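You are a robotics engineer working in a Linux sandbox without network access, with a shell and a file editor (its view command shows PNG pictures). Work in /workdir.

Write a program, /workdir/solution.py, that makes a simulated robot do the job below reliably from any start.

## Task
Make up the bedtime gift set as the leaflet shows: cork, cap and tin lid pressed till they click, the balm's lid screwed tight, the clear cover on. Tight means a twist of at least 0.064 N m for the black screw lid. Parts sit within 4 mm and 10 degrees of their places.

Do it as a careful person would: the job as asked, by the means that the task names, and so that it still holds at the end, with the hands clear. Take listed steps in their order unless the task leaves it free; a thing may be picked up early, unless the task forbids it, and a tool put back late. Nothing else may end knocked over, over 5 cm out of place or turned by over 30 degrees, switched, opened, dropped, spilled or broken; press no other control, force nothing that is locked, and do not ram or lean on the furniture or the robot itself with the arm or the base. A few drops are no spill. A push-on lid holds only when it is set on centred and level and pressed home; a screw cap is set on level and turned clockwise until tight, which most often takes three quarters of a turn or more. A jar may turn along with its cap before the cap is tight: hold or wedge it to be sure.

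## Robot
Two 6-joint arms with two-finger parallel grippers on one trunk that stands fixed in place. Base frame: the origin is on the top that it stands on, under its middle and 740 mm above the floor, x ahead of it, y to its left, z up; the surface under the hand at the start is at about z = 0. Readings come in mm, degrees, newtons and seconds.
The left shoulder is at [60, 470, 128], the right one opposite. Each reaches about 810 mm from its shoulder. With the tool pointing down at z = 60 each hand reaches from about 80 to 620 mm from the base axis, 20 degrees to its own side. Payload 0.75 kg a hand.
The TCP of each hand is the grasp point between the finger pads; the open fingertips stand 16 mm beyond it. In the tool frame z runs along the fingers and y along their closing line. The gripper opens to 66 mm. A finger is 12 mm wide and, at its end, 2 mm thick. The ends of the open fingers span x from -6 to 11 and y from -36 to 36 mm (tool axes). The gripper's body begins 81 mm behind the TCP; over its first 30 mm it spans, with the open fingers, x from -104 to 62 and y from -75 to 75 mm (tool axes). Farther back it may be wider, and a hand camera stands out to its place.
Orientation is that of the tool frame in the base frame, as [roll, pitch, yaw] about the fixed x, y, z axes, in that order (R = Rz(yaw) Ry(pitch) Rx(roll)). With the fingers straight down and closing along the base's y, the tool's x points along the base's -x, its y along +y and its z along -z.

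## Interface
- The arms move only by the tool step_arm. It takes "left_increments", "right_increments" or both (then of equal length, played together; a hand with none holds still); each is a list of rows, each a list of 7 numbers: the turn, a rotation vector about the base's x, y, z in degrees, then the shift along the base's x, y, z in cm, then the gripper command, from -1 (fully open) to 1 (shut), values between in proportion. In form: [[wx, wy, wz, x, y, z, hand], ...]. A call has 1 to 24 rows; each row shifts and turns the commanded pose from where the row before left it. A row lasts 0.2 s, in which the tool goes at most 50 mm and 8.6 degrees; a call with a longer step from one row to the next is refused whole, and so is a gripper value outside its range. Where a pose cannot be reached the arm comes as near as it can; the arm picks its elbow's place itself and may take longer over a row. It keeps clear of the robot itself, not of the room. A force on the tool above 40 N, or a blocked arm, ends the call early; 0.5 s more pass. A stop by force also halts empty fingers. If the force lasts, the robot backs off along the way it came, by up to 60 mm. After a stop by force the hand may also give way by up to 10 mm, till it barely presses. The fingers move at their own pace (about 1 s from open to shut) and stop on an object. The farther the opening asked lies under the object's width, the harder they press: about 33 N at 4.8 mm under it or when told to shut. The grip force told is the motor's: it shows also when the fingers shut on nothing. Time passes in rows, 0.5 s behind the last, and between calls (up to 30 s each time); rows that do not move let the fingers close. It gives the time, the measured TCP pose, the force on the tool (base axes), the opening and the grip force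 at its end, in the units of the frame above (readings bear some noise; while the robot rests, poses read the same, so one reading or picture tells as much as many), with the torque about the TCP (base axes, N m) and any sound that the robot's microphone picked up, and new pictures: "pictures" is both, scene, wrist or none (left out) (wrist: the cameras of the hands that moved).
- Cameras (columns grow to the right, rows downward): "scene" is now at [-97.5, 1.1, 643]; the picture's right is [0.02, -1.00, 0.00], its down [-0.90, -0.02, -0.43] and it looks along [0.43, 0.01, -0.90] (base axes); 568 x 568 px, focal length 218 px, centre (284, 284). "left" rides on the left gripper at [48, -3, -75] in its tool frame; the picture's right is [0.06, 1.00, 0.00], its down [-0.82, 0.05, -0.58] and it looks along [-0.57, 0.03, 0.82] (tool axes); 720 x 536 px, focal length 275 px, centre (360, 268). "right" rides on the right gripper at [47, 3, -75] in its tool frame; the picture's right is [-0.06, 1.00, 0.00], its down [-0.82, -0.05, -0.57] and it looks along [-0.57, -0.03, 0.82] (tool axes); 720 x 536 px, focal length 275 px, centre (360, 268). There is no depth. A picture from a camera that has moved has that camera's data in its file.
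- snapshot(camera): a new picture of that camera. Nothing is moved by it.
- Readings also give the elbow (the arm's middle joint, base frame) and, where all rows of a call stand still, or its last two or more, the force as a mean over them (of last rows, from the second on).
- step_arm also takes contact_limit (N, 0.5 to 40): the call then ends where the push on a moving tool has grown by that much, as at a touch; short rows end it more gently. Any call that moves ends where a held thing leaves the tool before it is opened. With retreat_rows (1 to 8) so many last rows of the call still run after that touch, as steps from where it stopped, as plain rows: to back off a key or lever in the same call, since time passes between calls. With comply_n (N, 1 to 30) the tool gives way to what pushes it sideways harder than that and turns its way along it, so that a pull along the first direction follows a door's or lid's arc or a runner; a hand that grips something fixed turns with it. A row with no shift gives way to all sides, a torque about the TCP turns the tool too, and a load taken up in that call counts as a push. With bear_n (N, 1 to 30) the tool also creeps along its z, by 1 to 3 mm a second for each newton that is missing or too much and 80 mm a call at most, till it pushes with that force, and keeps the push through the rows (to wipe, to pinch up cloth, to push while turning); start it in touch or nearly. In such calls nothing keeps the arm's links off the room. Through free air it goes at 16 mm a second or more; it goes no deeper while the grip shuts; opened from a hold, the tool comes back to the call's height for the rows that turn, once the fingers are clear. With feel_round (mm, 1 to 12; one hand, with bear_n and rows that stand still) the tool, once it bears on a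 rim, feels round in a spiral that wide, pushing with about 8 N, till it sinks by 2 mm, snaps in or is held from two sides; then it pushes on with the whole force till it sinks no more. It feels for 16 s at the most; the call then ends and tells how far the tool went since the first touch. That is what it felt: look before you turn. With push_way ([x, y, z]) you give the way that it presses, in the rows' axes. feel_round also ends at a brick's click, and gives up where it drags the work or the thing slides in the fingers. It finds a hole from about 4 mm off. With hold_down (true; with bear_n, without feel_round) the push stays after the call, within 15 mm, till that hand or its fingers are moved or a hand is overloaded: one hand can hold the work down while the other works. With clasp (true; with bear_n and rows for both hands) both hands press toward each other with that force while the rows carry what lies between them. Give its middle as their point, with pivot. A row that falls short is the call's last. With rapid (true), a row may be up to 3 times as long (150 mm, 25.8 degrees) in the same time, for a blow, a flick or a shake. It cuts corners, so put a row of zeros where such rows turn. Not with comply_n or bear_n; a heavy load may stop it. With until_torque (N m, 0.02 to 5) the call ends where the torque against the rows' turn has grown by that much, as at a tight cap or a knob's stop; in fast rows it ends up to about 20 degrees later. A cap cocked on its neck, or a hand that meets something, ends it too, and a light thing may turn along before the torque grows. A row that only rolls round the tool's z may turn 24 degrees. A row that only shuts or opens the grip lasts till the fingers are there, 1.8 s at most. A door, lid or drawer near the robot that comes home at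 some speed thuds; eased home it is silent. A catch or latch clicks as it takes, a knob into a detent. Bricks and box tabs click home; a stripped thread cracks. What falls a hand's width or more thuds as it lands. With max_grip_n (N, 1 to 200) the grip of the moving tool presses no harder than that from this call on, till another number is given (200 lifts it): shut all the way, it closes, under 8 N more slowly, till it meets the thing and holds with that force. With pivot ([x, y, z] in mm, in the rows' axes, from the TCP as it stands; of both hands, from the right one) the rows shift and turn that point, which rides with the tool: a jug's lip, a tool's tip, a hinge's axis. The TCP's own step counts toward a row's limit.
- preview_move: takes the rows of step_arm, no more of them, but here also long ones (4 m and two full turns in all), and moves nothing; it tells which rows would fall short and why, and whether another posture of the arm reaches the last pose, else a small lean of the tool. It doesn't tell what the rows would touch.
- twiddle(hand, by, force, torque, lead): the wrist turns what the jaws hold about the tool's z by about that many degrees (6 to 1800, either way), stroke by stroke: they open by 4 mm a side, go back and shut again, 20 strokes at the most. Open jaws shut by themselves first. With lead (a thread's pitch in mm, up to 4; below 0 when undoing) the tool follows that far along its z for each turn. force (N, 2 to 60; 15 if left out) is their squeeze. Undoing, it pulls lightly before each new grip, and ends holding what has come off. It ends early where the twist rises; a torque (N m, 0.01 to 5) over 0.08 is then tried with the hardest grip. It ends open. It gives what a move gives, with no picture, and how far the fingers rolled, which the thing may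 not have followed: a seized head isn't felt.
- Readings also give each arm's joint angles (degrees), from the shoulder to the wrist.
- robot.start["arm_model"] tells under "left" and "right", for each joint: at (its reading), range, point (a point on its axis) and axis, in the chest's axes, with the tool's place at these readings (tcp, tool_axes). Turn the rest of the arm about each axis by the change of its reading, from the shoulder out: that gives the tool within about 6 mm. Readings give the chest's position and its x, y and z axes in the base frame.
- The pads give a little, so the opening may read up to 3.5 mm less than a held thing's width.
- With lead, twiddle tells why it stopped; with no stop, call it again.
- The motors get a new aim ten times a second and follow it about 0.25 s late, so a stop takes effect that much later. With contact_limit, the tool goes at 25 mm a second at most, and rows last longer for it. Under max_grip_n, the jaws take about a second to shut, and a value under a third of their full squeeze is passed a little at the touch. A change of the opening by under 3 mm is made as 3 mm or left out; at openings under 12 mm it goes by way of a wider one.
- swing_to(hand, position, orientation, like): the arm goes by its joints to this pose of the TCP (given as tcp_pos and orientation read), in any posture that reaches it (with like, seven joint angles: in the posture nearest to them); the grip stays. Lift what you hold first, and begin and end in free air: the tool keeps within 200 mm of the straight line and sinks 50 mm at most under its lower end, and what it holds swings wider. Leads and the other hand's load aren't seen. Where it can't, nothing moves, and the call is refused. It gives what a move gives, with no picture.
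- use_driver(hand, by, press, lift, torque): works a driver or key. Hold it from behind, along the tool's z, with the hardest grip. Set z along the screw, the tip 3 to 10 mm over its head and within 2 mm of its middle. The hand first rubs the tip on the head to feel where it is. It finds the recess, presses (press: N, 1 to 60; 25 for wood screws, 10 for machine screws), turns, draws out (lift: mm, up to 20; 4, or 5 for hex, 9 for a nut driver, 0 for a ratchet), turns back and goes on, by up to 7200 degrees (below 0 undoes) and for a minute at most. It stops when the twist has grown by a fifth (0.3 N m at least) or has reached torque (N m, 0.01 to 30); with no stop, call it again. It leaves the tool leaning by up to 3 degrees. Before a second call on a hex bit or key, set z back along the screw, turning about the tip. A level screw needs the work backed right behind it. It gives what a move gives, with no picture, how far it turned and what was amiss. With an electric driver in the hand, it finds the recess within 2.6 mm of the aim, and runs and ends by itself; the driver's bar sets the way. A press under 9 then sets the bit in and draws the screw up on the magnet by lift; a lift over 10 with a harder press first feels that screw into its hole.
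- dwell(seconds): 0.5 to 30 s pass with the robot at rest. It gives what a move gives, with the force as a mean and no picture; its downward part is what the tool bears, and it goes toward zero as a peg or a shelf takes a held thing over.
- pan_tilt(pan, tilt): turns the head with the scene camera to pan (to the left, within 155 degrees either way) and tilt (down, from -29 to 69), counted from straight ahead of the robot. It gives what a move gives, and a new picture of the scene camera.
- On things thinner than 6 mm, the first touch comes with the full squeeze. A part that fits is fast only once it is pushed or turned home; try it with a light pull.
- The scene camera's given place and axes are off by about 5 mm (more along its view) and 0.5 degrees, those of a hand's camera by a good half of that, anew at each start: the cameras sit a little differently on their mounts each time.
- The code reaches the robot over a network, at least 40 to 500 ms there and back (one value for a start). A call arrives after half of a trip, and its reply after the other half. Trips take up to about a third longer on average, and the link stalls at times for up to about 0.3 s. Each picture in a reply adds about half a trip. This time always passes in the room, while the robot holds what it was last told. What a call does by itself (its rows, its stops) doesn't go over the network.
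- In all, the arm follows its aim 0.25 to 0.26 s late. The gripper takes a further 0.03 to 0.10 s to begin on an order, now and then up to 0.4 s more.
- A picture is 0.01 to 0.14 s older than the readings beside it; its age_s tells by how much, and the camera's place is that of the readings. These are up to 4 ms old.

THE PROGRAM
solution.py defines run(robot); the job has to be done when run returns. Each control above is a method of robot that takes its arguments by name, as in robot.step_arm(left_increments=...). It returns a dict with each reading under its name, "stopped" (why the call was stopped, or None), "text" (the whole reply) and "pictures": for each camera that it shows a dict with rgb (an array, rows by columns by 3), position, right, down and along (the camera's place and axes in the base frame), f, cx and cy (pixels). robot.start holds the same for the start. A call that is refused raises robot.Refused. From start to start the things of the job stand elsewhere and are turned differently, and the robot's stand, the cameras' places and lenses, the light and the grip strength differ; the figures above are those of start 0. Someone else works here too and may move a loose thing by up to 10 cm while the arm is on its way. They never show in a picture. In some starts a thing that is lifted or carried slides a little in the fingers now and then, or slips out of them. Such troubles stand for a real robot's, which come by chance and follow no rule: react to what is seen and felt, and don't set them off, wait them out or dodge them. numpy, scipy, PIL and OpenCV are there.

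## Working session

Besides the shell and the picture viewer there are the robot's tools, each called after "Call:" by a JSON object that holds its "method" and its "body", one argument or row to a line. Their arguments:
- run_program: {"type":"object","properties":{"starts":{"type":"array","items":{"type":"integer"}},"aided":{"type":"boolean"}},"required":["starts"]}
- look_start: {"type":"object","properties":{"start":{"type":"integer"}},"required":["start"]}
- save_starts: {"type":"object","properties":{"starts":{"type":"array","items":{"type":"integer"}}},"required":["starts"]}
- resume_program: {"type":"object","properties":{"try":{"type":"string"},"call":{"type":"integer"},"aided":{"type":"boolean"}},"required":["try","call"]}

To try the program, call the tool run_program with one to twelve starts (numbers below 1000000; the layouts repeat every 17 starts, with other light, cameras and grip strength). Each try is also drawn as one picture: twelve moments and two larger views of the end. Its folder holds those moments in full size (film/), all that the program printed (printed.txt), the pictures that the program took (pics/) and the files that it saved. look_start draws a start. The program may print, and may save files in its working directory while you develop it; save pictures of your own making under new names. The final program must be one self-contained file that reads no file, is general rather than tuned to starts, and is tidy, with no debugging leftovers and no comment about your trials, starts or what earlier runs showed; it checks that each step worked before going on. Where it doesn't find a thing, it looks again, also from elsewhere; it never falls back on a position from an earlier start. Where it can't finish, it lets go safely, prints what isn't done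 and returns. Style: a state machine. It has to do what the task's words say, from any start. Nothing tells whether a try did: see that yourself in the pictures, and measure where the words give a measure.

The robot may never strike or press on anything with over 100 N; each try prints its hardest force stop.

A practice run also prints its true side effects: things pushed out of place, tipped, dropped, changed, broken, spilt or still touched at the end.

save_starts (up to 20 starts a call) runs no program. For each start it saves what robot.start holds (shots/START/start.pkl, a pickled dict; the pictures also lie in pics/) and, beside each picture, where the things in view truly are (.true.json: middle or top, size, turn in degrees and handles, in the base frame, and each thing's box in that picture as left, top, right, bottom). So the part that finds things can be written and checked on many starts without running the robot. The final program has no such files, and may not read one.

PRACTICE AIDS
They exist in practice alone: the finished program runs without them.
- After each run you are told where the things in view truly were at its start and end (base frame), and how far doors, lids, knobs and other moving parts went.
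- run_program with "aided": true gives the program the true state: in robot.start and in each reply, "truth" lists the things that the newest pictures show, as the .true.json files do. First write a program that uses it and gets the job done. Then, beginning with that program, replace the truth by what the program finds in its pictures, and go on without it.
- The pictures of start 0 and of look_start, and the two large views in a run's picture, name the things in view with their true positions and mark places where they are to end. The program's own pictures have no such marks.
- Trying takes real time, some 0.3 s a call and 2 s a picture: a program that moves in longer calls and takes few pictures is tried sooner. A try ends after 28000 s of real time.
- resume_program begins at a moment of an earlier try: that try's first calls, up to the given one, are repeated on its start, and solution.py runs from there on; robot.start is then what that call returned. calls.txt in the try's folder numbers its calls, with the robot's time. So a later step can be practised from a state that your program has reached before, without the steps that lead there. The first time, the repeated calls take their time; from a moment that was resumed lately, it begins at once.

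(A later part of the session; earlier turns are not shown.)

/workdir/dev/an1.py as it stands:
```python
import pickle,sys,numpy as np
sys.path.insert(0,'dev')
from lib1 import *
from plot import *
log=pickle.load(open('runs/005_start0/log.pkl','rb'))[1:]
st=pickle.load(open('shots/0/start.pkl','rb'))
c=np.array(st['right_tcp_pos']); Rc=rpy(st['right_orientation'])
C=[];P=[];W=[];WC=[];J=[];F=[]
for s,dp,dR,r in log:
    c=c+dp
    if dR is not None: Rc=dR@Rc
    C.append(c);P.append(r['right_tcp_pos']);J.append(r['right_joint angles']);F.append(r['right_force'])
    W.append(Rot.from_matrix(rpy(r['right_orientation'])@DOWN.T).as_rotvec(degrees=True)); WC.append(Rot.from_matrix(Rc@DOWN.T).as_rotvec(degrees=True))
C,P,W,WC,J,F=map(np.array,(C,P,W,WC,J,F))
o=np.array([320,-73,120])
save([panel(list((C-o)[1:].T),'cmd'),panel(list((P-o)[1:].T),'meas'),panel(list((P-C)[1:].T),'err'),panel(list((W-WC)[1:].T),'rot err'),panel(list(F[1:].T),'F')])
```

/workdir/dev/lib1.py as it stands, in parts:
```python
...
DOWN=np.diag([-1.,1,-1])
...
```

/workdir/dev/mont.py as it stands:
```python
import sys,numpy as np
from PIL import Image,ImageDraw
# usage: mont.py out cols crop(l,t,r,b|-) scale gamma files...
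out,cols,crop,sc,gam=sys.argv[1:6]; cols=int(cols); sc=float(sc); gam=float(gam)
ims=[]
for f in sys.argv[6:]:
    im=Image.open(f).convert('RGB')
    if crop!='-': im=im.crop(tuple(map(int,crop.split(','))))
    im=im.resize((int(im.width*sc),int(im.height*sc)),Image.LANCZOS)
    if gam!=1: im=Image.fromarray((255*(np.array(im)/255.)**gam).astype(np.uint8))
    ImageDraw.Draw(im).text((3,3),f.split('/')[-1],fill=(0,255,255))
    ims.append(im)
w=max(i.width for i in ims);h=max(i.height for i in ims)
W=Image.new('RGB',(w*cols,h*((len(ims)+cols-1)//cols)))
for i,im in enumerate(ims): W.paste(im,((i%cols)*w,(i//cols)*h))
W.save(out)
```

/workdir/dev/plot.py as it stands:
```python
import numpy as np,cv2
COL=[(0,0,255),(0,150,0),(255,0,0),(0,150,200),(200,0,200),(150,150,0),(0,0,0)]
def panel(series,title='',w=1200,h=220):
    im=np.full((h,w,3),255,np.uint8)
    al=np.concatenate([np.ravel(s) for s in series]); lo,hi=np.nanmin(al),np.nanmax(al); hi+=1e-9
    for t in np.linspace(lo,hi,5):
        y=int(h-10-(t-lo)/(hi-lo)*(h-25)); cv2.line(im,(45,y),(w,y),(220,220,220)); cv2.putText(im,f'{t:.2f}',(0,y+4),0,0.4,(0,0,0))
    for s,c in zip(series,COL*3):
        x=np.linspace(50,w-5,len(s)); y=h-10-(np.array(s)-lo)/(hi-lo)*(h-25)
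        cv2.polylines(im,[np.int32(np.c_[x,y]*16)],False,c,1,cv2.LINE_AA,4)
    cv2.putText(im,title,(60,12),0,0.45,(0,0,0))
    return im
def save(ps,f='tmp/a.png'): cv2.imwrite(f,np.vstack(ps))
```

View /workdir/tmp/a.png

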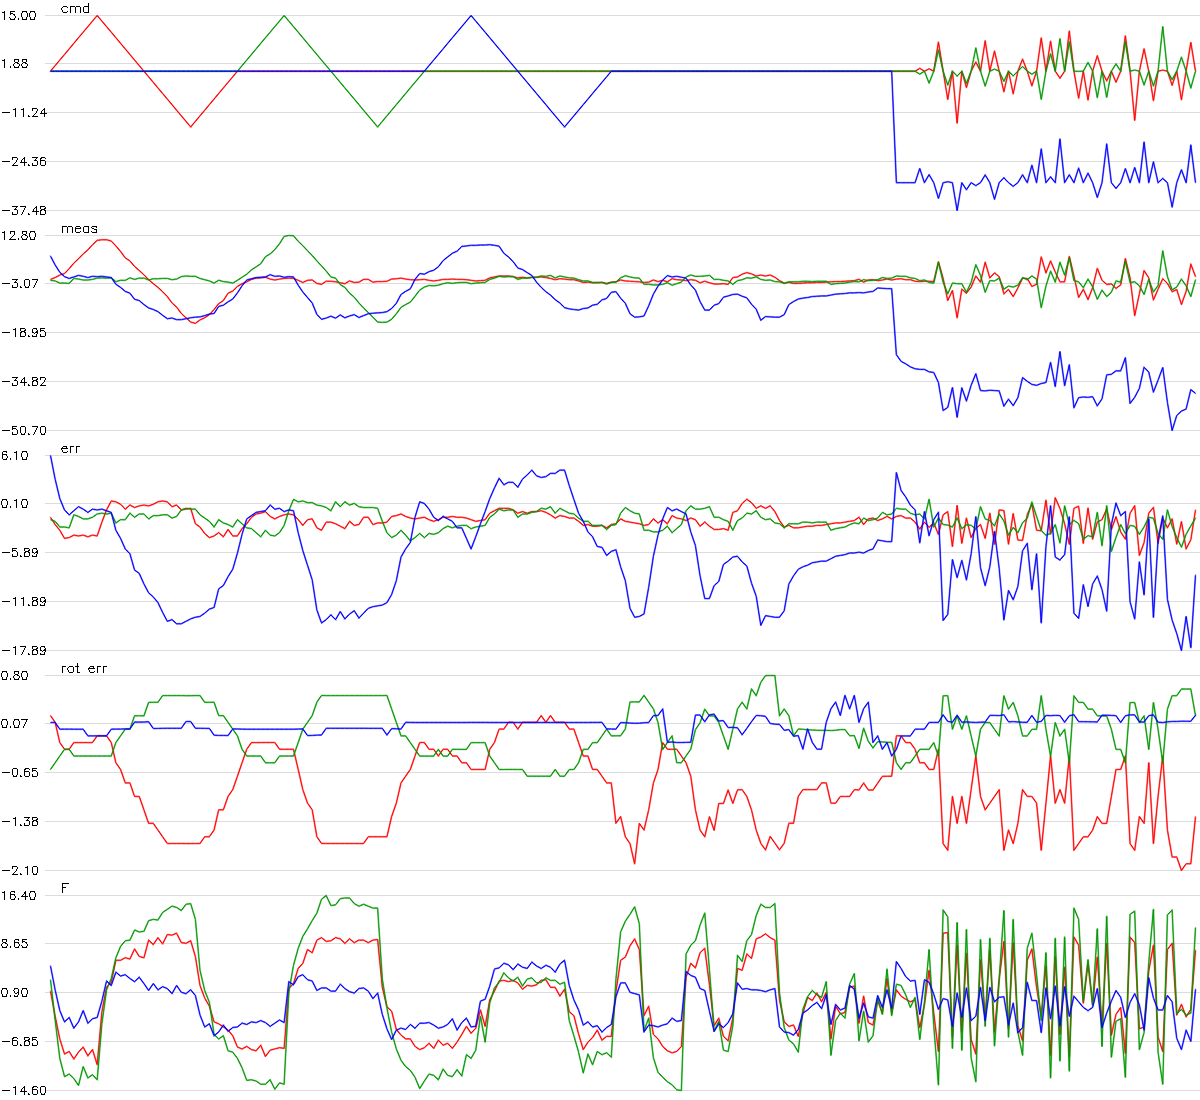

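```bash
cd /workdir; cat > dev/kin.py <<'E'
import numpy as np
from scipy.spatial.transform import Rotation as Rot
def rv(w): return Rot.from_rotvec(w).as_matrix()
class Kin:
    def __init__(s,start,side):
        m=start['arm_model'][side]; k=[0,1,3,4,5,6]
        s.at=np.radians(np.array(m['at'])[k]); s.pt=np.array(m['point'])[k]+start['chest position']; s.ax=np.array(m['axis'])[k]
        s.ax/=np.linalg.norm(s.ax,axis=1)[:,None]
        s.tcp=np.array(m['tcp'])+start['chest position']; s.R=Rot.from_matrix(np.array(m['tool_axes']).T).as_matrix()
    def fk(s,q):
        R=np.eye(3); t=np.zeros(3); A=[];P=[]
        for a,p,d in zip(s.ax,s.pt,q-s.at):
            A.append(R@a);P.append(R@p+t)
            r=rv(a*d); t=t+R@(p-r@p); R=R@r
        p=R@s.tcp+t; A=np.array(A);P=np.array(P)
        return p,R@s.R,np.vstack([np.cross(A,p-P).T,A.T])
    def ik(s,p,R,q):
        q=q.copy()
        for i in range(30):
            p0,R0,J=s.fk(q); e=np.r_[p-p0,Rot.from_matrix(R@R0.T).as_rotvec()]
            d=np.linalg.solve(J,e); q+=d*min(1,0.3/np.abs(d).max())
            if np.abs(d).max()<1e-7: break
        return q
def qof(r,side): return np.radians(np.array(r[side+'_joint angles'])[[0,1,3,4,5,6]])
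E
cat >> dev/an1.py <<'E'
from kin import *
K=Kin(st,'right')
QC=[];QM=[];TQ=[]
for i,(s,dp,dR,r) in enumerate(log):
    q=qof(r,'right')
    QC.append(K.ik(C[i],rv(np.radians(WC[i]))@DOWN,q)); QM.append(q)
    p,R,Jc=K.fk(q); TQ.append(Jc.T@np.r_[np.array(r['right_force'])/1000,r['right_wrist_torque']])
    if i%60==0: print(p-P[i],np.degrees(q))
QC=np.degrees(QC);QM=np.degrees(QM);TQ=np.array(TQ)
ps=[]
for j in range(6):
    c=QC[1:,j]-QC[1,j]
    ps.append(panel([(QM-QC)[1:,j],c/np.abs(c).max()*0.5]+([TQ[1:,j]/8] if j in(0,1,2) else []),f'j{j} err; cmd scale {np.abs(c).max():.1f}',h=170))
save(ps)
E
python3 dev/an1.py
```

```text
[ 0.0402564 -0.1854642  0.5534594] [56.8 23.1 63.  -0.2 94.1 56.5]
[ 0.13092971 -0.13614656  0.11650271] [57.2 26.8 75.4 -0.3 79.9 57.1]
[ 0.19141268  0.04459291 -0.07512278] [57.  25.  77.1 -0.3 78.9 56.9]
[ 0.14498424 -0.30412136 -0.32219706] [57.  25.2 76.2 -0.4 79.5 57.7]
[ 0.18881762  0.0838735  -0.22514588] [57.2 27.7 79.4 -0.4 74.7 57.1]
```

View /workdir/tmp/a.png

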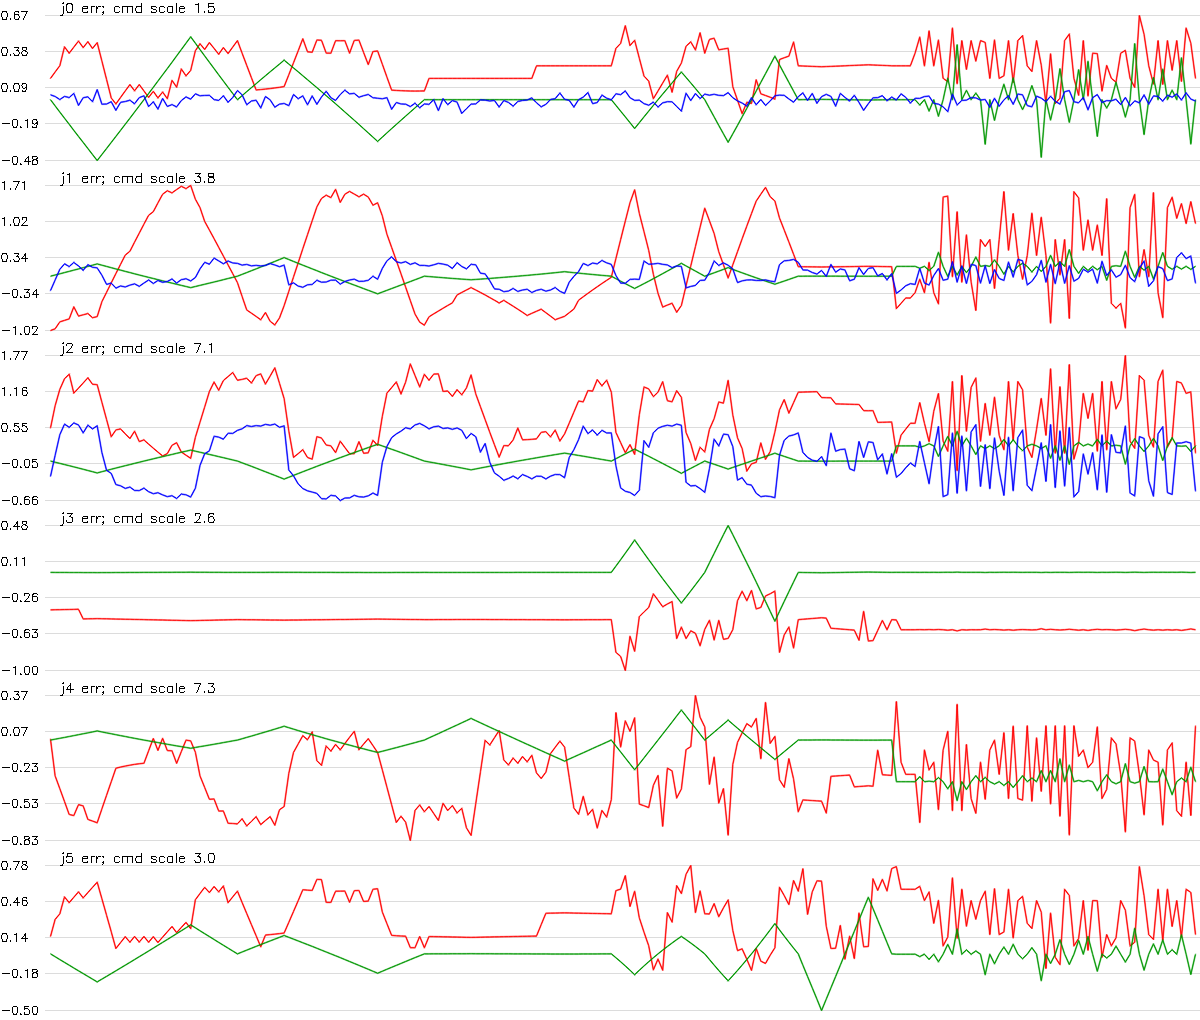

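```bash
cd /workdir
mkdir -p src; cat > src/a_geom.py <<'E'
import numpy as np
import cv2
from scipy.spatial.transform import Rotation


# ---------------------------------------------------------------- geometry

def rot(w):
    """Rotation matrix of a rotation vector (radians)."""
    return cv2.Rodrigues(np.asarray(w, float))[0]


def rotvec(R):
    return Rotation.from_matrix(R).as_rotvec()


def frame(R=None, p=(0, 0, 0)):
    T = np.eye(4)
    if R is not None:
        T[:3, :3] = R
    T[:3, 3] = p
    return T


def inv(T):
    return frame(T[:3, :3].T, -T[:3, :3].T @ T[:3, 3])


def shift(x, y, z):
    return frame(None, (x, y, z))


def turn(axis, degrees):
    return frame(rot(np.eye(3)["xyz".index(axis)] * np.radians(degrees)))


def apply(T, points):
    return np.asarray(points, float) @ T[:3, :3].T + T[:3, 3]


def nudge(T, d):
    """T shifted by d[:3] and turned by d[3:] about its own origin, in the outer axes."""
    return frame(rot(d[3:]) @ T[:3, :3], T[:3, 3] + d[:3])


def gap(A, B):
    """The nudge that takes B to A."""
    return np.r_[A[:3, 3] - B[:3, 3], rotvec(A[:3, :3] @ B[:3, :3].T)]


def yaw_of(T):
    return np.degrees(np.arctan2(T[1, 0], T[0, 0]))


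def tilt_of(T):
    return np.degrees(np.arccos(np.clip(T[2, 2], -1, 1)))


def upright(x, y, z, yaw=0.0):
    return shift(x, y, z) @ turn("z", yaw)


def wrap(degrees, period=360.0):
    return (degrees + period / 2) % period - period / 2


def norm(v):
    return float(np.linalg.norm(v))


DOWN = frame(np.diag([-1.0, 1.0, -1.0]))

E
cat > dev/lib2.py <<'E'
import pickle
JOINTS=[0,1,3,4,5,6]
class Chain:
    def __init__(self, start, side):
        m = start["arm_model"][side]
        chest = np.array(start["chest position"], float)
        self.at = np.radians(m["at"])[JOINTS]
        self.limits = np.radians(m["range"])[JOINTS]
        self.points = np.array(m["point"])[JOINTS] + chest
        axes = np.array(m["axis"])[JOINTS]
        self.axes = axes / np.linalg.norm(axes, axis=1)[:, None]
        self.tool = frame(rot(rotvec(np.array(m["tool_axes"]).T)), m["tcp"] + chest)
    def forward(self, q):
        T, axes, points = np.eye(4), [], []
        for a, p, d in zip(self.axes, self.points, q - self.at):
            axes.append(T[:3, :3] @ a)
            points.append(apply(T, p))
            R = rot(a * d)
            T = T @ frame(R, p - R @ p)
        T = T @ self.tool
        axes = np.array(axes)
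        return T, np.vstack([np.cross(axes, T[:3, 3] - np.array(points)).T, axes.T])
    def inverse(self, goal, q):
        q = q.copy()
        for _ in range(40):
            T, J = self.forward(q)
            d = np.linalg.lstsq(J, gap(goal, T), rcond=1e-7)[0]
            size = np.abs(d).max()
            q += d * min(1.0, 0.25 / max(size, 1e-9))
            if size < 1e-6:
                break
        return q
class Arm:
    def __init__(s,robot,side):
        s.robot=robot; s.side=side; s.chain=Chain(robot.start,side); s.g=-1.
        s.read(robot.start); s.cmd=s.T.copy(); s.qc=s.q.copy()
        w=np.radians([.2,1.3,.65,.25,.3,.22]); s.lag={1:w.copy(),-1:-w}
        s.hist=[]
    def read(s,r):
        s.last=r
        s.T=frame(Rotation.from_euler('xyz',r[s.side+'_orientation'],degrees=True).as_matrix(),r[s.side+'_tcp_pos'])
        s.q=s.chain.inverse(s.T,np.radians(r[s.side+'_joint angles'])[JOINTS])
    def go(s,goal,speed=30,hold=1,g=None,**kw):
        if g is not None: s.g=g
        d=gap(goal,s.T); n=max(1,int(np.ceil(max(norm(d[:3])/speed,np.degrees(norm(d[3:]))/5))))
        q=s.q.copy(); q0=q.copy(); qd=q.copy(); qc=s.qc.copy(); rows=[]; way=np.zeros(6); run=np.zeros(6)
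        for i in range(1,n+1):
            qd=s.chain.inverse(nudge(s.T,d*i/n),qd)
            for j in range(6):
                if abs(qd[j]-q[j])>np.radians(0.04):
                    w=1 if qd[j]>q[j] else -1
                    run[j]=abs(qd[j]-q[j])+(run[j] if w==way[j] else 0)
                    way[j]=w; qc[j]=qd[j]+s.lag[w][j]; q[j]=qd[j]
            T=s.chain.forward(qc)[0]; e=gap(T,s.cmd); s.cmd=T
            k=int(np.ceil(max(norm(e[:3])/48,np.degrees(norm(e[3:]))/8.4,1e-3)))
            rows+=[[*map(float,np.degrees(e[3:])/k),*map(float,e[:3]/10/k),s.g]]*k
        rows+=[[0,0,0,0,0,0,s.g]]*hold
        s.qc=qc
        while rows:
            k=dict(kw)
            if len(rows)>24: k.pop('pictures',None)
            s.read(s.robot.step_arm(**{s.side+'_increments':rows[:24]},**k)); rows=rows[24:]
        lag=s.qc-s.q
        for j in range(6):
            if way[j]:
                w=int(way[j]); old=s.lag[w][j]
                s.lag[w][j]+=0.6*(lag[j]-old)
        s.hist.append((goal,s.T,q0,qd,s.q.copy(),s.qc.copy(),way,run))
        return s.last
    def reach(s,goal,tol=0.6,**kw):
        for i in range(4):
            s.go(goal,**kw)
            if norm(gap(goal,s.T)[:3])<tol: break
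E
cat src/a_geom.py dev/lib2.py > solution.py; cat >> solution.py <<'E'
def run(robot):
    L=Arm(robot,'left'); R=Arm(robot,'right')
    tr={t['name']:t for t in robot.start['truth']}
    log=[]
    def shot(A,T,tag):
        A.reach(T,tol=1); r=robot.snapshot(camera=A.side); log.append((A.side,tag,r,A.last))
    def at(name): t=tr[name]; return upright(*t['centre'][:2],0,wrap(t['yaw']+90,180))
    F=at('pink foam insert'); B=at('purple gift box base'); G=at('black screw lid'); C=F@shift(168,0,0)
    R.go(shift(330,-350,260)@DOWN)
    L.go(shift(*L.T[:2,3],260)@DOWN)
    for yaw,pit,x,z in [(0,0,30,220),(0,20,-10,160),(0,0,40,170),(0,-20,40,190),(45,0,30,170),(90,0,30,200),(90,20,0,160),(-45,0,30,170),(-90,0,30,200),(-90,20,0,160),(0,0,30,220),(0,0,0,100),(0,0,0,70),(0,0,30,220)]:
        shot(L,F@turn('z',yaw)@shift(x,0,z)@turn('y',pit)@DOWN,'foam')
    for yaw,pit,x,z in [(0,0,20,240),(0,0,0,170),(0,25,-20,190),(90,0,20,240),(90,0,0,170),(-90,0,0,170),(0,0,0,240)]:
        shot(L,C@turn('z',yaw)@shift(x,0,z)@turn('y',pit)@DOWN,'cover')
    for yaw,pit,x,z in [(0,0,30,220),(0,20,-10,160),(-45,0,30,170),(-90,0,30,200),(-90,-25,-70,130),(-90,-25,-130,100),(-60,-25,-120,100)]:
        shot(L,B@turn('z',yaw)@shift(x,0,z)@turn('y',pit)@DOWN,'box')
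    L.go(shift(300,300,260)@DOWN)
    for g in (-.5,0,.5,1,-1):
        R.go(R.T,g=g,hold=5); r=robot.snapshot(camera='right'); log.append(('right','grip',r,R.last))
    for yaw,pit,x,y,z in [(0,0,90,0,300),(0,20,40,0,260),(0,0,130,0,160),(0,0,60,0,160),(0,0,0,0,140),(0,0,-50,0,120),(90,0,40,-30,260),(45,0,60,0,220),(-45,0,60,0,220),(-90,0,40,30,260),(0,-30,0,0,160),(0,0,90,0,300)]:
        shot(R,G@turn('z',yaw)@shift(x,y,z)@turn('y',pit)@DOWN,'goods')
    for yaw,pit,x,z in [(0,0,30,220),(0,20,-10,160),(0,0,30,160),(45,0,30,170),(90,0,30,200),(90,20,0,160),(-45,0,30,170),(0,-25,-70,130),(0,0,30,220)]:
        shot(R,B@turn('z',yaw)@shift(x,0,z)@turn('y',pit)@DOWN,'box')
    R.go(shift(330,-350,260)@DOWN)
    log.append(('scene','scene',robot.pan_tilt(pan=0,tilt=58),R.last))
    pickle.dump((log,L.hist,R.hist),open('log.pkl','wb'))
E
```

```text
(no output)
```

Call:
{"method": "run_program", "body": {
  "starts": [0,2],
  "aided": true
}}

```text
start 0: the program ran to its end; ended at 351 s after 237 calls; force stops 0; side effects: none; picture: runs/006_start0/film.png
truly, at the start (base frame, mm): purple gift box base middle [304.0, -73.0, 17.0], turned -82.0 degrees; pink foam insert middle [242.0, 387.0, 22.0], turned -108.0 degrees; bath salts jar middle [410.0, -458.0, 44.0], turned -99.0 degrees; pillow mist bottle middle [424.0, -374.0, 57.0], turned -99.0 degrees; travel candle tin middle [432.0, -294.0, 36.0], turned -99.0 degrees; purple roll-on oil middle [276.0, -441.0, 47.0], turned -99.0 degrees; green roll-on oil middle [369.0, -274.0, 47.0], turned -99.0 degrees; square balm jar middle [350.0, -402.0, 35.0], turned -91.0 degrees; teal tea caddy middle [359.0, -336.0, 42.0], turned -105.0 degrees; clear gift cover middle [401.0, 334.0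, 73.0], turned -108.0 degrees; cork stopper middle [212.0, -425.0, 22.0], turned 81.0 degrees; white spray cap middle [231.0, -312.0, 25.0], turned 81.0 degrees; copper tin lid middle [304.0, -268.0, 18.0], turned 81.0 degrees; black screw lid middle [283.0, -366.0, 19.0], turned 81.0 degrees; gift goods board middle [325.0, -358.0, 6.0], turned -99.0 degrees; gift set leaflet middle [604.0, -33.0, 133.0], turned -90.0 degrees
truly, at the end (base frame, mm): purple gift box base middle [304.0, -73.0, 17.0], turned -82.0 degrees; pink foam insert middle [242.0, 387.0, 22.0], turned -108.0 degrees; bath salts jar middle [410.0, -458.0, 44.0], turned -99.0 degrees; pillow mist bottle middle [424.0, -374.0, 57.0], turned -99.0 degrees; travel candle tin middle [432.0, -294.0, 36.0], turned -99.0 degrees; purple roll-on oil middle [276.0, -441.0, 47.0], turned -99.0 degrees; green roll-on oil middle [369.0, -274.0, 47.0], turned -99.0 degrees; square balm jar middle [350.0, -402.0, 35.0], turned -91.0 degrees; teal tea caddy middle [359.0, -336.0, 42.0], turned -105.0 degrees; clear gift cover middle [401.0, 334.0, 73.0], turned -108.0 degrees; cork stopper middle [212.0, -425.0, 22.0], turned 81.0 degrees; white spray cap middle [231.0, -312.0, 25.0], turned 81.0 degrees; copper tin lid middle [304.0, -268.0, 18.0], turned 81.0 degrees; black screw lid middle [283.0, -366.0, 19.0], turned 81.0 degrees; gift goods board middle [325.0, -358.0, 6.0], turned -99.0 degrees; gift packaging board middle [325.0, 360.0, 6.0], turned -108.0 degrees

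start 2: the program ran to its end; ended at 425 s after 281 calls; force stops 5, the hardest at 53 N; side effects: none; picture: runs/006_start2/film.png
truly, at the start (base frame, mm): purple gift box base middle [291.0, -63.0, 17.0], turned -96.0 degrees; pink foam insert middle [235.0, 236.0, 22.0], turned -90.0 degrees; bath salts jar middle [443.0, -425.0, 44.0], turned -84.0 degrees; pillow mist bottle middle [435.0, -341.0, 57.0], turned -84.0 degrees; travel candle tin middle [422.0, -262.0, 36.0], turned -84.0 degrees; purple roll-on oil middle [309.0, -444.0, 47.0], turned -84.0 degrees; green roll-on oil middle [356.0, -258.0, 47.0], turned -84.0 degrees; square balm jar middle [371.0, -387.0, 35.0], turned -76.0 degrees; teal tea caddy middle [362.0, -321.0, 42.0], turned -90.0 degrees; clear gift cover middle [403.0, 236.0, 73.0], turned -90.0 degrees; cork stopper middle [244.0, -445.0, 22.0], turned 96.0 degrees; white spray cap middle [233.0, -331.0, 25.0], turned 96.0 degrees; copper tin lid middle [292.0, -269.0, 18.0], turned 96.0 degrees; black screw lid middle [297.0, -369.0, 19.0], turned 96.0 degrees; gift goods board middle [335.0, -351.0, 6.0], turned -84.0 degrees; gift packaging board middle [323.0, 236.0, 6.0], turned -90.0 degrees
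truly, at the end (base frame, mm): purple gift box base middle [291.0, -63.0, 17.0], turned -96.0 degrees; pink foam insert middle [247.0, 220.0, 22.0], turned -92.0 degrees; bath salts jar middle [443.0, -425.0, 44.0], turned -84.0 degrees; pillow mist bottle middle [435.0, -341.0, 57.0], turned -84.0 degrees; travel candle tin middle [422.0, -262.0, 36.0], turned -84.0 degrees; purple roll-on oil middle [309.0, -444.0, 47.0], turned -84.0 degrees; green roll-on oil middle [356.0, -258.0, 47.0], turned -84.0 degrees; square balm jar middle [371.0, -387.0, 35.0], turned -76.0 degrees; teal tea caddy middle [362.0, -321.0, 42.0], turned -90.0 degrees; clear gift cover middle [403.0, 236.0, 73.0], turned -90.0 degrees; cork stopper middle [244.0, -445.0, 22.0], turned 96.0 degrees; white spray cap middle [233.0, -331.0, 25.0], turned 96.0 degrees; copper tin lid middle [292.0, -269.0, 18.0], turned 96.0 degrees; black screw lid middle [297.0, -369.0, 19.0], turned 96.0 degrees; gift goods board middle [335.0, -351.0, 6.0], turned -84.0 degrees
```

```bash
ls /workdir/runs
```

```text
002_start1
003_start0
004_start0
005_start0
006_start0
006_start2
```

```bash
cd /workdir; ls -l --time-style=full-iso runs/006_start0/{log.pkl,film.png} runs/006_start2/{log.pkl,film.png} runs/005_start0/film.png runs/004_start0/film.png runs/003_start0/film.png; cat src/a_geom.py dev/lib2.py > dev/l2.py; cat > dev/an2.py <<'E'
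import sys; sys.path.insert(0,'dev')
from l2 import *
np.set_printoptions(precision=1,suppress=True,linewidth=200)
log,LH,RH=pickle.load(open('runs/006_start2/log.pkl','rb'))
for i,(s,tag,r,last) in enumerate(log):
    if last['stopped'] or (s=='left' and i<28):
        f=[t['centre'] for t in r['truth'] if 'foam' in t['name']]
        print(i,s,tag,last[s+'_tcp_pos'],last[s+'_orientation'],last['stopped'],f)
for s in (0,2):
  log,LH,RH=pickle.load(open(f'runs/006_start{s}/log.pkl','rb'))
  print(' '.join(('|' if norm(h[3]-h[2])>0.1 else '')+f'{norm(gap(h[0],h[1])[:3]):.1f}' for h in RH))
E
python3 dev/an2.py; grep -v step_arm runs/006_start2/calls.txt | grep -v snapshot | head
```

```text
-rw-r--r-- 1 agent agent  1186030 1970-01-01 00:00:00.000000000 +0000 runs/003_start0/film.png
-rw-r--r-- 1 agent agent  1228974 1970-01-01 00:00:00.000000000 +0000 runs/004_start0/film.png
-rw-r--r-- 1 agent agent  1102093 1970-01-01 00:00:00.000000000 +0000 runs/005_start0/film.png
-rw-r--r-- 1 agent agent  1234143 1970-01-01 00:00:00.000000000 +0000 runs/006_start0/film.png
-rw-r--r-- 1 agent agent 64002129 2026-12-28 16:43:10.881473338 +0000 runs/006_start0/log.pkl
-rw-r--r-- 1 agent agent  1275614 1970-01-01 00:00:00.000000000 +0000 runs/006_start2/film.png
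-rw-r--r-- 1 agent agent 64010173 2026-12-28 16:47:42.345461147 +0000 runs/006_start2/log.pkl
0 left foam [265.7, 235.7, 218.9] [179.8, -0.2, 180.0] None [[235.0, 236.0, 22.0]]
1 left foam [225.7, 235.1, 163.8] [-179.2, -19.5, 179.8] None [[235.0, 236.0, 22.0]]
2 left foam [274.5, 235.0, 169.6] [180.0, -0.2, 179.4] None [[235.0, 236.0, 22.0]]
3 left foam [274.4, 236.0, 189.6] [179.9, 20.2, 179.9] None [[235.0, 236.0, 22.0]]
4 left foam [256.3, 257.4, 170.2] [179.9, 0.1, -134.9] None [[235.0, 236.0, 22.0]]
5 left foam [234.9, 266.7, 200.1] [-180.0, 0.3, -90.0] None [[235.0, 236.0, 22.0]]
6 left foam [235.1, 237.0, 157.5] [179.9, -20.0, -89.7] None [[235.0, 236.0, 22.0]]
7 left foam [256.2, 215.6, 168.6] [179.9, 0.0, 134.9] None [[235.0, 236.0, 22.0]]
8 left foam [239.9, 210.3, 200.7] [-178.8, 0.8, 91.3] None [[235.0, 236.0, 22.0]]
9 left foam [235.1, 235.4, 159.5] [179.9, -19.7, 90.1] None [[235.0, 236.0, 22.0]]
10 left foam [264.7, 236.5, 221.1] [-179.9, 0.3, 180.0] None [[235.0, 236.0, 22.0]]
11 left foam [233.4, 234.2, 104.1] [-178.9, 0.7, 179.6] None [[235.0, 236.0, 22.0]]
12 left foam [233.6, 236.0, 69.1] [179.8, -0.3, 179.6] None [[235.0, 236.0, 22.0]]
13 left foam [265.7, 235.2, 220.2] [-179.9, 0.1, 179.9] None [[235.0, 236.0, 22.0]]
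14 left cover [422.8, 235.8, 238.9] [-179.9, 0.1, 179.9] None [[235.0, 236.0, 22.0]]
15 left cover [402.8, 235.6, 169.5] [-179.8, 0.1, 179.9] None [[235.0, 236.0, 22.0]]
16 left cover [382.9, 236.0, 189.1] [179.8, -25.0, -179.6] None [[235.0, 236.0, 22.0]]
17 left cover [403.3, 255.7, 239.6] [-179.8, 0.2, -90.1] None [[235.0, 236.0, 22.0]]
18 left cover [403.5, 235.4, 169.0] [179.9, 0.0, -90.0] None [[235.0, 236.0, 22.0]]
19 left cover [400.8, 248.9, 178.7] [175.5, -1.9, -34.7] None [[235.0, 236.0, 22.0]]
20 left cover [401.6, 239.5, 244.4] [178.9, -0.2, -178.9] None [[235.0, 236.0, 22.0]]
21 left box [299.1, 3.4, 196.1] [179.6, -6.6, 158.7] None [[235.0, 236.0, 22.0]]
22 left box [255.4, 73.6, 247.1] [173.1, -15.8, 138.9] None [[235.0, 236.0, 22.0]]
23 left box [135.3, 367.0, 179.6] [-177.2, -8.7, 123.1] None [[235.0, 236.0, 22.0]]
24 left box [128.2, 545.2, 181.7] [-165.9, 21.7, 76.9] None [[235.0, 236.0, 22.0]]
25 left box [56.3, 28.6, 79.6] [-178.8, 31.9, 67.5] None [[242.0, 225.0, 22.0]]
26 left box [86.6, 165.2, 28.2] [157.8, 34.6, 108.4] stopped in row 13 (left hand): the force on the tool passed its limit at 53 N (the readings are from after the stop); the commanded pose is now the measured one [[247.0, 220.0, 22.0]]
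27 left box [-60.9, 303.2, 137.0] [-43.8, 76.9, -91.7] None [[247.0, 220.0, 22.0]]
|3.2 4.0 0.3 0.2 0.3 0.2 |3.7 1.5 1.2 0.7 |2.9 0.5 |4.0 2.3 1.9 1.9 |2.7 1.6 0.9 |1.7 1.0 1.1 0.4 |2.9 1.2 0.8 |3.7 4.7 3.1 1.7 |4.7 3.8 0.9 |2.2 1.2 1.0 2.3 |5.1 3.0 1.0 |2.9 4.9 3.1 0.8 |5.1 3.2 2.5 1.4 |6.0 4.0 2.1 6.9 |2.9 1.6 2.6 1.4 |1.8 1.9 1.2 1.0 |1.5 2.3 0.8 |2.4 3.6 1.5 9.1 |0.9 |4.7 3.0 1.3 1.1 |6.9 2.8 1.6 1.3 |2.8 1.1 1.1 3.8 |10.3
|2.6 4.9 0.4 0.6 0.3 0.4 |5.0 1.4 0.4 |3.2 2.4 1.5 0.4 |4.1 4.6 0.6 |2.8 2.5 1.1 2.7 |4.6 2.3 1.8 0.6 |3.7 1.6 0.5 |5.1 5.8 3.0 0.6 |2.4 2.1 2.1 0.9 |2.6 2.3 2.0 0.1 |5.5 4.0 1.3 2.0 |4.8 2.5 0.9 |5.2 3.9 3.0 2.3 |8.0 2.7 5.0 1.6 |4.7 0.9 |5.3 3.0 2.5 2.0 |1.3 3.8 1.3 2.2 |1.8 3.2 3.5 2.0 |1.7 2.2 2.1 0.8 |0.9 |1.4 3.5 0.6 |3.0 1.9 1.6 1.0 |6.1
281 424.9 s pan_tilt
```

```bash
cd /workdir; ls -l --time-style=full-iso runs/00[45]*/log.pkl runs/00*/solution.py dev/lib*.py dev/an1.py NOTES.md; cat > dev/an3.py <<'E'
import sys; sys.path.insert(0,'dev')
from l2 import *
np.set_printoptions(precision=2,suppress=True,linewidth=200,sign=' ')
log,LH,RH=pickle.load(open('runs/006_start0/log.pkl','rb'))
pq=None
for goal,T,q0,qd,q,qc,way,run in RH[36:72]:
    s=''
    for j in (0,1,2,4):
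        s+=f' | w{np.degrees(qd[j]-q0[j]):7.2f} mv{np.degrees(q[j]-q0[j]):7.2f} lag{np.degrees(qc[j]-q[j]):5.2f}'
    print(s, f'{norm(gap(goal,T)[:3]):.1f}')
E
python3 dev/an3.py
```

```text
-rw-r--r-- 1 agent agent     1112 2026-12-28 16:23:20.609526792 +0000 NOTES.md
-rw-r--r-- 1 agent agent     1431 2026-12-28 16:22:16.721529661 +0000 dev/an1.py
-rw-r--r-- 1 agent agent     1498 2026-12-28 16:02:38.181582588 +0000 dev/lib0.py
-rw-r--r-- 1 agent agent     1325 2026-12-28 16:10:14.161562110 +0000 dev/lib1.py
-rw-r--r-- 1 agent agent     3293 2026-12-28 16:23:20.621526791 +0000 dev/lib2.py
-rw-r--r-- 1 agent agent     2049 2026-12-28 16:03:03.496427746 +0000 runs/003_start0/solution.py
-rw-r--r-- 1 agent agent 20926385 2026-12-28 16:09:03.565565281 +0000 runs/004_start0/log.pkl
-rw-r--r-- 1 agent agent     2460 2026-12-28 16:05:48.209108589 +0000 runs/004_start0/solution.py
-rw-r--r-- 1 agent agent   289424 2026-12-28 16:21:03.765532937 +0000 runs/005_start0/log.pkl
-rw-r--r-- 1 agent agent     2281 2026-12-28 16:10:46.955620048 +0000 runs/005_start0/solution.py
-rw-r--r-- 1 agent agent     6809 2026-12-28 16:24:03.182560705 +0000 runs/006_start0/solution.py
-rw-r--r-- 1 agent agent     6809 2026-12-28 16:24:03.648059397 +0000 runs/006_start2/solution.py
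 | w  -0.08 mv  -0.03 lag-0.35 | w  -0.06 mv  -0.12 lag-0.78 | w  -0.05 mv  -0.30 lag-0.31 | w   0.04 mv  -0.18 lag-0.47 2.3
 | w   1.48 mv   2.76 lag-0.59 | w  -1.74 mv  -1.30 lag-1.25 | w  -5.84 mv  -6.54 lag 0.29 | w   8.07 mv   8.67 lag-0.80 5.1
 | w  -1.29 mv  -0.92 lag-0.69 | w  -0.44 mv  -0.37 lag-1.15 | w   0.70 mv   0.10 lag 1.15 | w  -0.60 mv   0.00 lag-1.26 3.0
 | w  -0.36 mv  -0.03 lag-0.88 | w  -0.08 mv  -0.09 lag-1.10 | w   0.60 mv   0.54 lag 0.98 | w  -0.60 mv  -0.45 lag-1.18 1.0
 | w  29.93 mv  30.06 lag-0.21 | w -14.02 mv -15.31 lag 0.17 | w  34.66 mv  35.48 lag 0.12 | w -36.70 mv -37.13 lag-0.69 2.9
 | w  -0.13 mv  -0.22 lag-0.66 | w   1.28 mv   0.65 lag 1.37 | w  -0.83 mv   0.01 lag-0.83 | w   0.43 mv   0.48 lag-0.61 4.9
 | w   0.08 mv   0.46 lag-0.53 | w   0.63 mv   0.57 lag 1.18 | w  -0.84 mv  -0.68 lag-0.65 | w  -0.05 mv  -0.11 lag-0.80 3.1
 | w  -0.37 mv  -0.44 lag-0.63 | w   0.06 mv   0.03 lag 1.18 | w  -0.16 mv  -0.13 lag-0.62 | w   0.06 mv  -0.01 lag-0.52 0.8
 | w -27.74 mv -28.19 lag-0.21 | w  28.63 mv  29.10 lag 0.70 | w -56.61 mv -56.60 lag-0.61 | w  44.10 mv  43.28 lag 0.27 5.1
 | w   0.45 mv  -0.15 lag 0.22 | w  -0.47 mv  -0.02 lag-0.79 | w  -0.01 mv  -0.29 lag-0.32 | w   0.82 mv   0.84 lag-0.08 3.2
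 | w   0.60 mv   0.44 lag 0.15 | w  -0.45 mv   0.00 lag-1.07 | w   0.29 mv   0.12 lag 0.63 | w  -0.03 mv   0.01 lag-0.09 2.5
 | w   0.16 mv   0.06 lag 0.18 | w  -0.46 mv  -0.17 lag-1.17 | w   0.17 mv   0.04 lag 0.69 | w  -0.03 mv   0.05 lag-0.14 1.4
 | w  39.70 mv  39.85 lag-0.01 | w  32.13 mv  32.06 lag 0.97 | w -29.30 mv -28.05 lag-1.86 | w  -3.07 mv  -4.18 lag 1.03 6.0
 | w  -0.15 mv  -0.33 lag-0.21 | w   0.08 mv   0.40 lag 0.62 | w  -1.25 mv  -1.27 lag-1.34 | w   1.11 mv   0.90 lag 0.80 4.0
 | w   0.18 mv   0.09 lag 0.14 | w  -0.32 mv   0.04 lag-1.41 | w   0.02 mv  -0.32 lag-1.02 | w   0.21 mv   0.34 lag 0.59 2.1
 | w   0.09 mv   0.08 lag 0.12 | w  -0.36 mv  -0.08 lag-1.55 | w   0.34 mv   1.20 lag-0.22 | w  -0.13 mv  -0.99 lag 0.04 6.9
 | w  -2.36 mv  -2.33 lag-0.32 | w   3.40 mv   3.54 lag 0.60 | w   6.85 mv   7.17 lag-0.20 | w   3.43 mv   3.44 lag 0.62 2.9
 | w  -0.04 mv  -0.11 lag-0.21 | w  -0.14 mv  -0.10 lag-1.48 | w  -0.33 mv  -0.66 lag-1.01 | w  -0.02 mv   0.10 lag 0.53 1.6
 | w   0.07 mv   0.24 lag-0.06 | w  -0.04 mv  -0.21 lag-1.29 | w   0.34 mv   0.97 lag-0.71 | w  -0.11 mv  -1.04 lag 0.62 2.6
 | w  -0.17 mv  -0.27 lag-0.21 | w   0.17 mv  -0.06 lag 0.89 | w  -0.63 mv  -0.02 lag-1.76 | w   0.93 mv   0.34 lag 1.22 1.4
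 | w   2.47 mv   2.46 lag 0.02 | w  -4.49 mv  -4.64 lag-1.21 | w   4.88 mv   5.41 lag-0.98 | w -14.14 mv -14.45 lag 0.56 1.8
 | w   0.01 mv   0.02 lag-0.01 | w   0.15 mv   0.02 lag 0.93 | w  -0.53 mv  -0.07 lag-1.97 | w   0.31 mv   0.19 lag 1.10 1.9
 | w  -0.02 mv  -0.00 lag-0.00 | w   0.13 mv  -0.06 lag 1.06 | w  -0.46 mv  -0.06 lag-2.18 | w   0.11 mv  -0.03 lag 1.20 1.2
 | w  -0.01 mv  -0.00 lag-0.00 | w   0.19 mv   0.18 lag 0.99 | w  -0.40 mv  -0.57 lag-1.86 | w   0.14 mv   0.38 lag 0.90 1.0
 | w   2.40 mv   2.08 lag 0.33 | w   2.43 mv   2.55 lag 0.87 | w  -5.71 mv  -5.75 lag-1.89 | w   3.23 mv   3.32 lag 0.91 1.5
 | w   0.32 mv   0.02 lag 0.50 | w  -0.12 mv   0.05 lag-1.43 | w   0.04 mv  -0.53 lag-1.35 | w  -0.09 mv   0.08 lag 0.27 2.3
 | w   0.30 mv   0.16 lag 0.52 | w  -0.16 mv  -0.19 lag-1.33 | w   0.57 mv   0.55 lag-0.75 | w  -0.17 mv  -0.35 lag 0.51 0.8
 | w   2.71 mv   2.62 lag 0.57 | w  -1.09 mv  -0.48 lag-1.96 | w  -3.87 mv  -5.28 lag-0.49 | w   5.19 mv   6.35 lag-0.22 2.4
 | w   0.10 mv   0.09 lag 0.53 | w  -0.62 mv  -0.17 lag-2.16 | w   1.41 mv   0.02 lag 0.63 | w  -1.16 mv   0.02 lag-0.74 3.6
 | w   0.00 mv   0.06 lag 0.47 | w  -0.45 mv  -0.50 lag-1.94 | w   1.39 mv   1.22 lag 0.25 | w  -1.19 mv  -1.05 lag-0.41 1.5
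 | w  -0.06 mv  -0.57 lag 0.27 | w   0.05 mv   0.44 lag 0.53 | w   0.17 mv   1.01 lag-0.66 | w  -0.14 mv  -0.71 lag 0.22 9.1
 | w   3.07 mv   3.02 lag 0.58 | w   7.04 mv   7.02 lag 0.70 | w  -3.42 mv  -3.30 lag-1.17 | w  12.01 mv  11.74 lag 0.51 0.9
 | w  -8.45 mv  -7.95 lag-0.43 | w -13.61 mv -14.04 lag-1.53 | w  18.08 mv  17.95 lag-0.20 | w -20.63 mv -20.32 lag-0.33 4.7
 | w  -0.50 mv  -0.07 lag-0.67 | w   0.42 mv   0.79 lag 0.33 | w   0.13 mv   0.06 lag-0.18 | w  -0.32 mv  -0.09 lag-0.43 3.0
 | w  -0.43 mv  -0.17 lag-0.76 | w  -0.37 mv  -0.13 lag-1.94 | w   0.07 mv  -0.11 lag-0.02 | w  -0.23 mv   0.13 lag-0.69 1.3
 | w  -0.26 mv  -0.27 lag-0.65 | w  -0.24 mv  -0.29 lag-1.80 | w   0.18 mv   0.06 lag 0.02 | w  -0.35 mv  -0.09 lag-0.81 1.1
```

```bash
cd /workdir
cat > dev/rect.py <<'E'
import sys; sys.path.insert(0,'dev')
from l2 import *
log,LH,RH=pickle.load(open('runs/006_start0/log.pkl','rb'))
p=log[1][2]['pictures']['left']; im=p['rgb']
f=im.astype(np.float32)+3
m=((f[...,0]/f[...,1]>1.25)&(f[...,2]/f[...,1]>0.8)&(f[...,0]>60)).astype(np.uint8)
m=cv2.morphologyEx(m,cv2.MORPH_OPEN,np.ones((3,3)))
c=max(cv2.findContours(m,cv2.RETR_EXTERNAL,cv2.CHAIN_APPROX_NONE)[0],key=cv2.contourArea)
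q=cv2.approxPolyDP(cv2.convexHull(c),8,True)[:,0].astype(np.float32); print(q)
s=q.sum(1); d=q[:,0]-q[:,1]
q=np.array([q[s.argmin()],q[d.argmax()],q[s.argmax()],q[d.argmin()]])
k=4
H=cv2.getPerspectiveTransform(q,np.float32([[198,128],[0,128],[0,0],[198,0]])*k+40)
w=cv2.warpPerspective(im,H,(198*k+80,128*k+80))
for y in range(-100,101,10): cv2.line(w,(int((y+99)*k+40),0),(int((y+99)*k+40),600),(0,255,255) if y==0 else (0,90,90))
for x in range(-60,61,10): cv2.line(w,(0,int((x+64)*k+40)),(900,int((x+64)*k+40)),(0,255,255) if x==0 else (0,90,90))
cv2.imwrite('tmp/a.png',np.hstack([cv2.copyMakeBorder(im,0,56,0,0,0),w])[...,::-1])
E
python3 dev/rect.py
```

```text
[[228. 123.]
 [498. 158.]
 [463. 313.]
 [241. 292.]]
```

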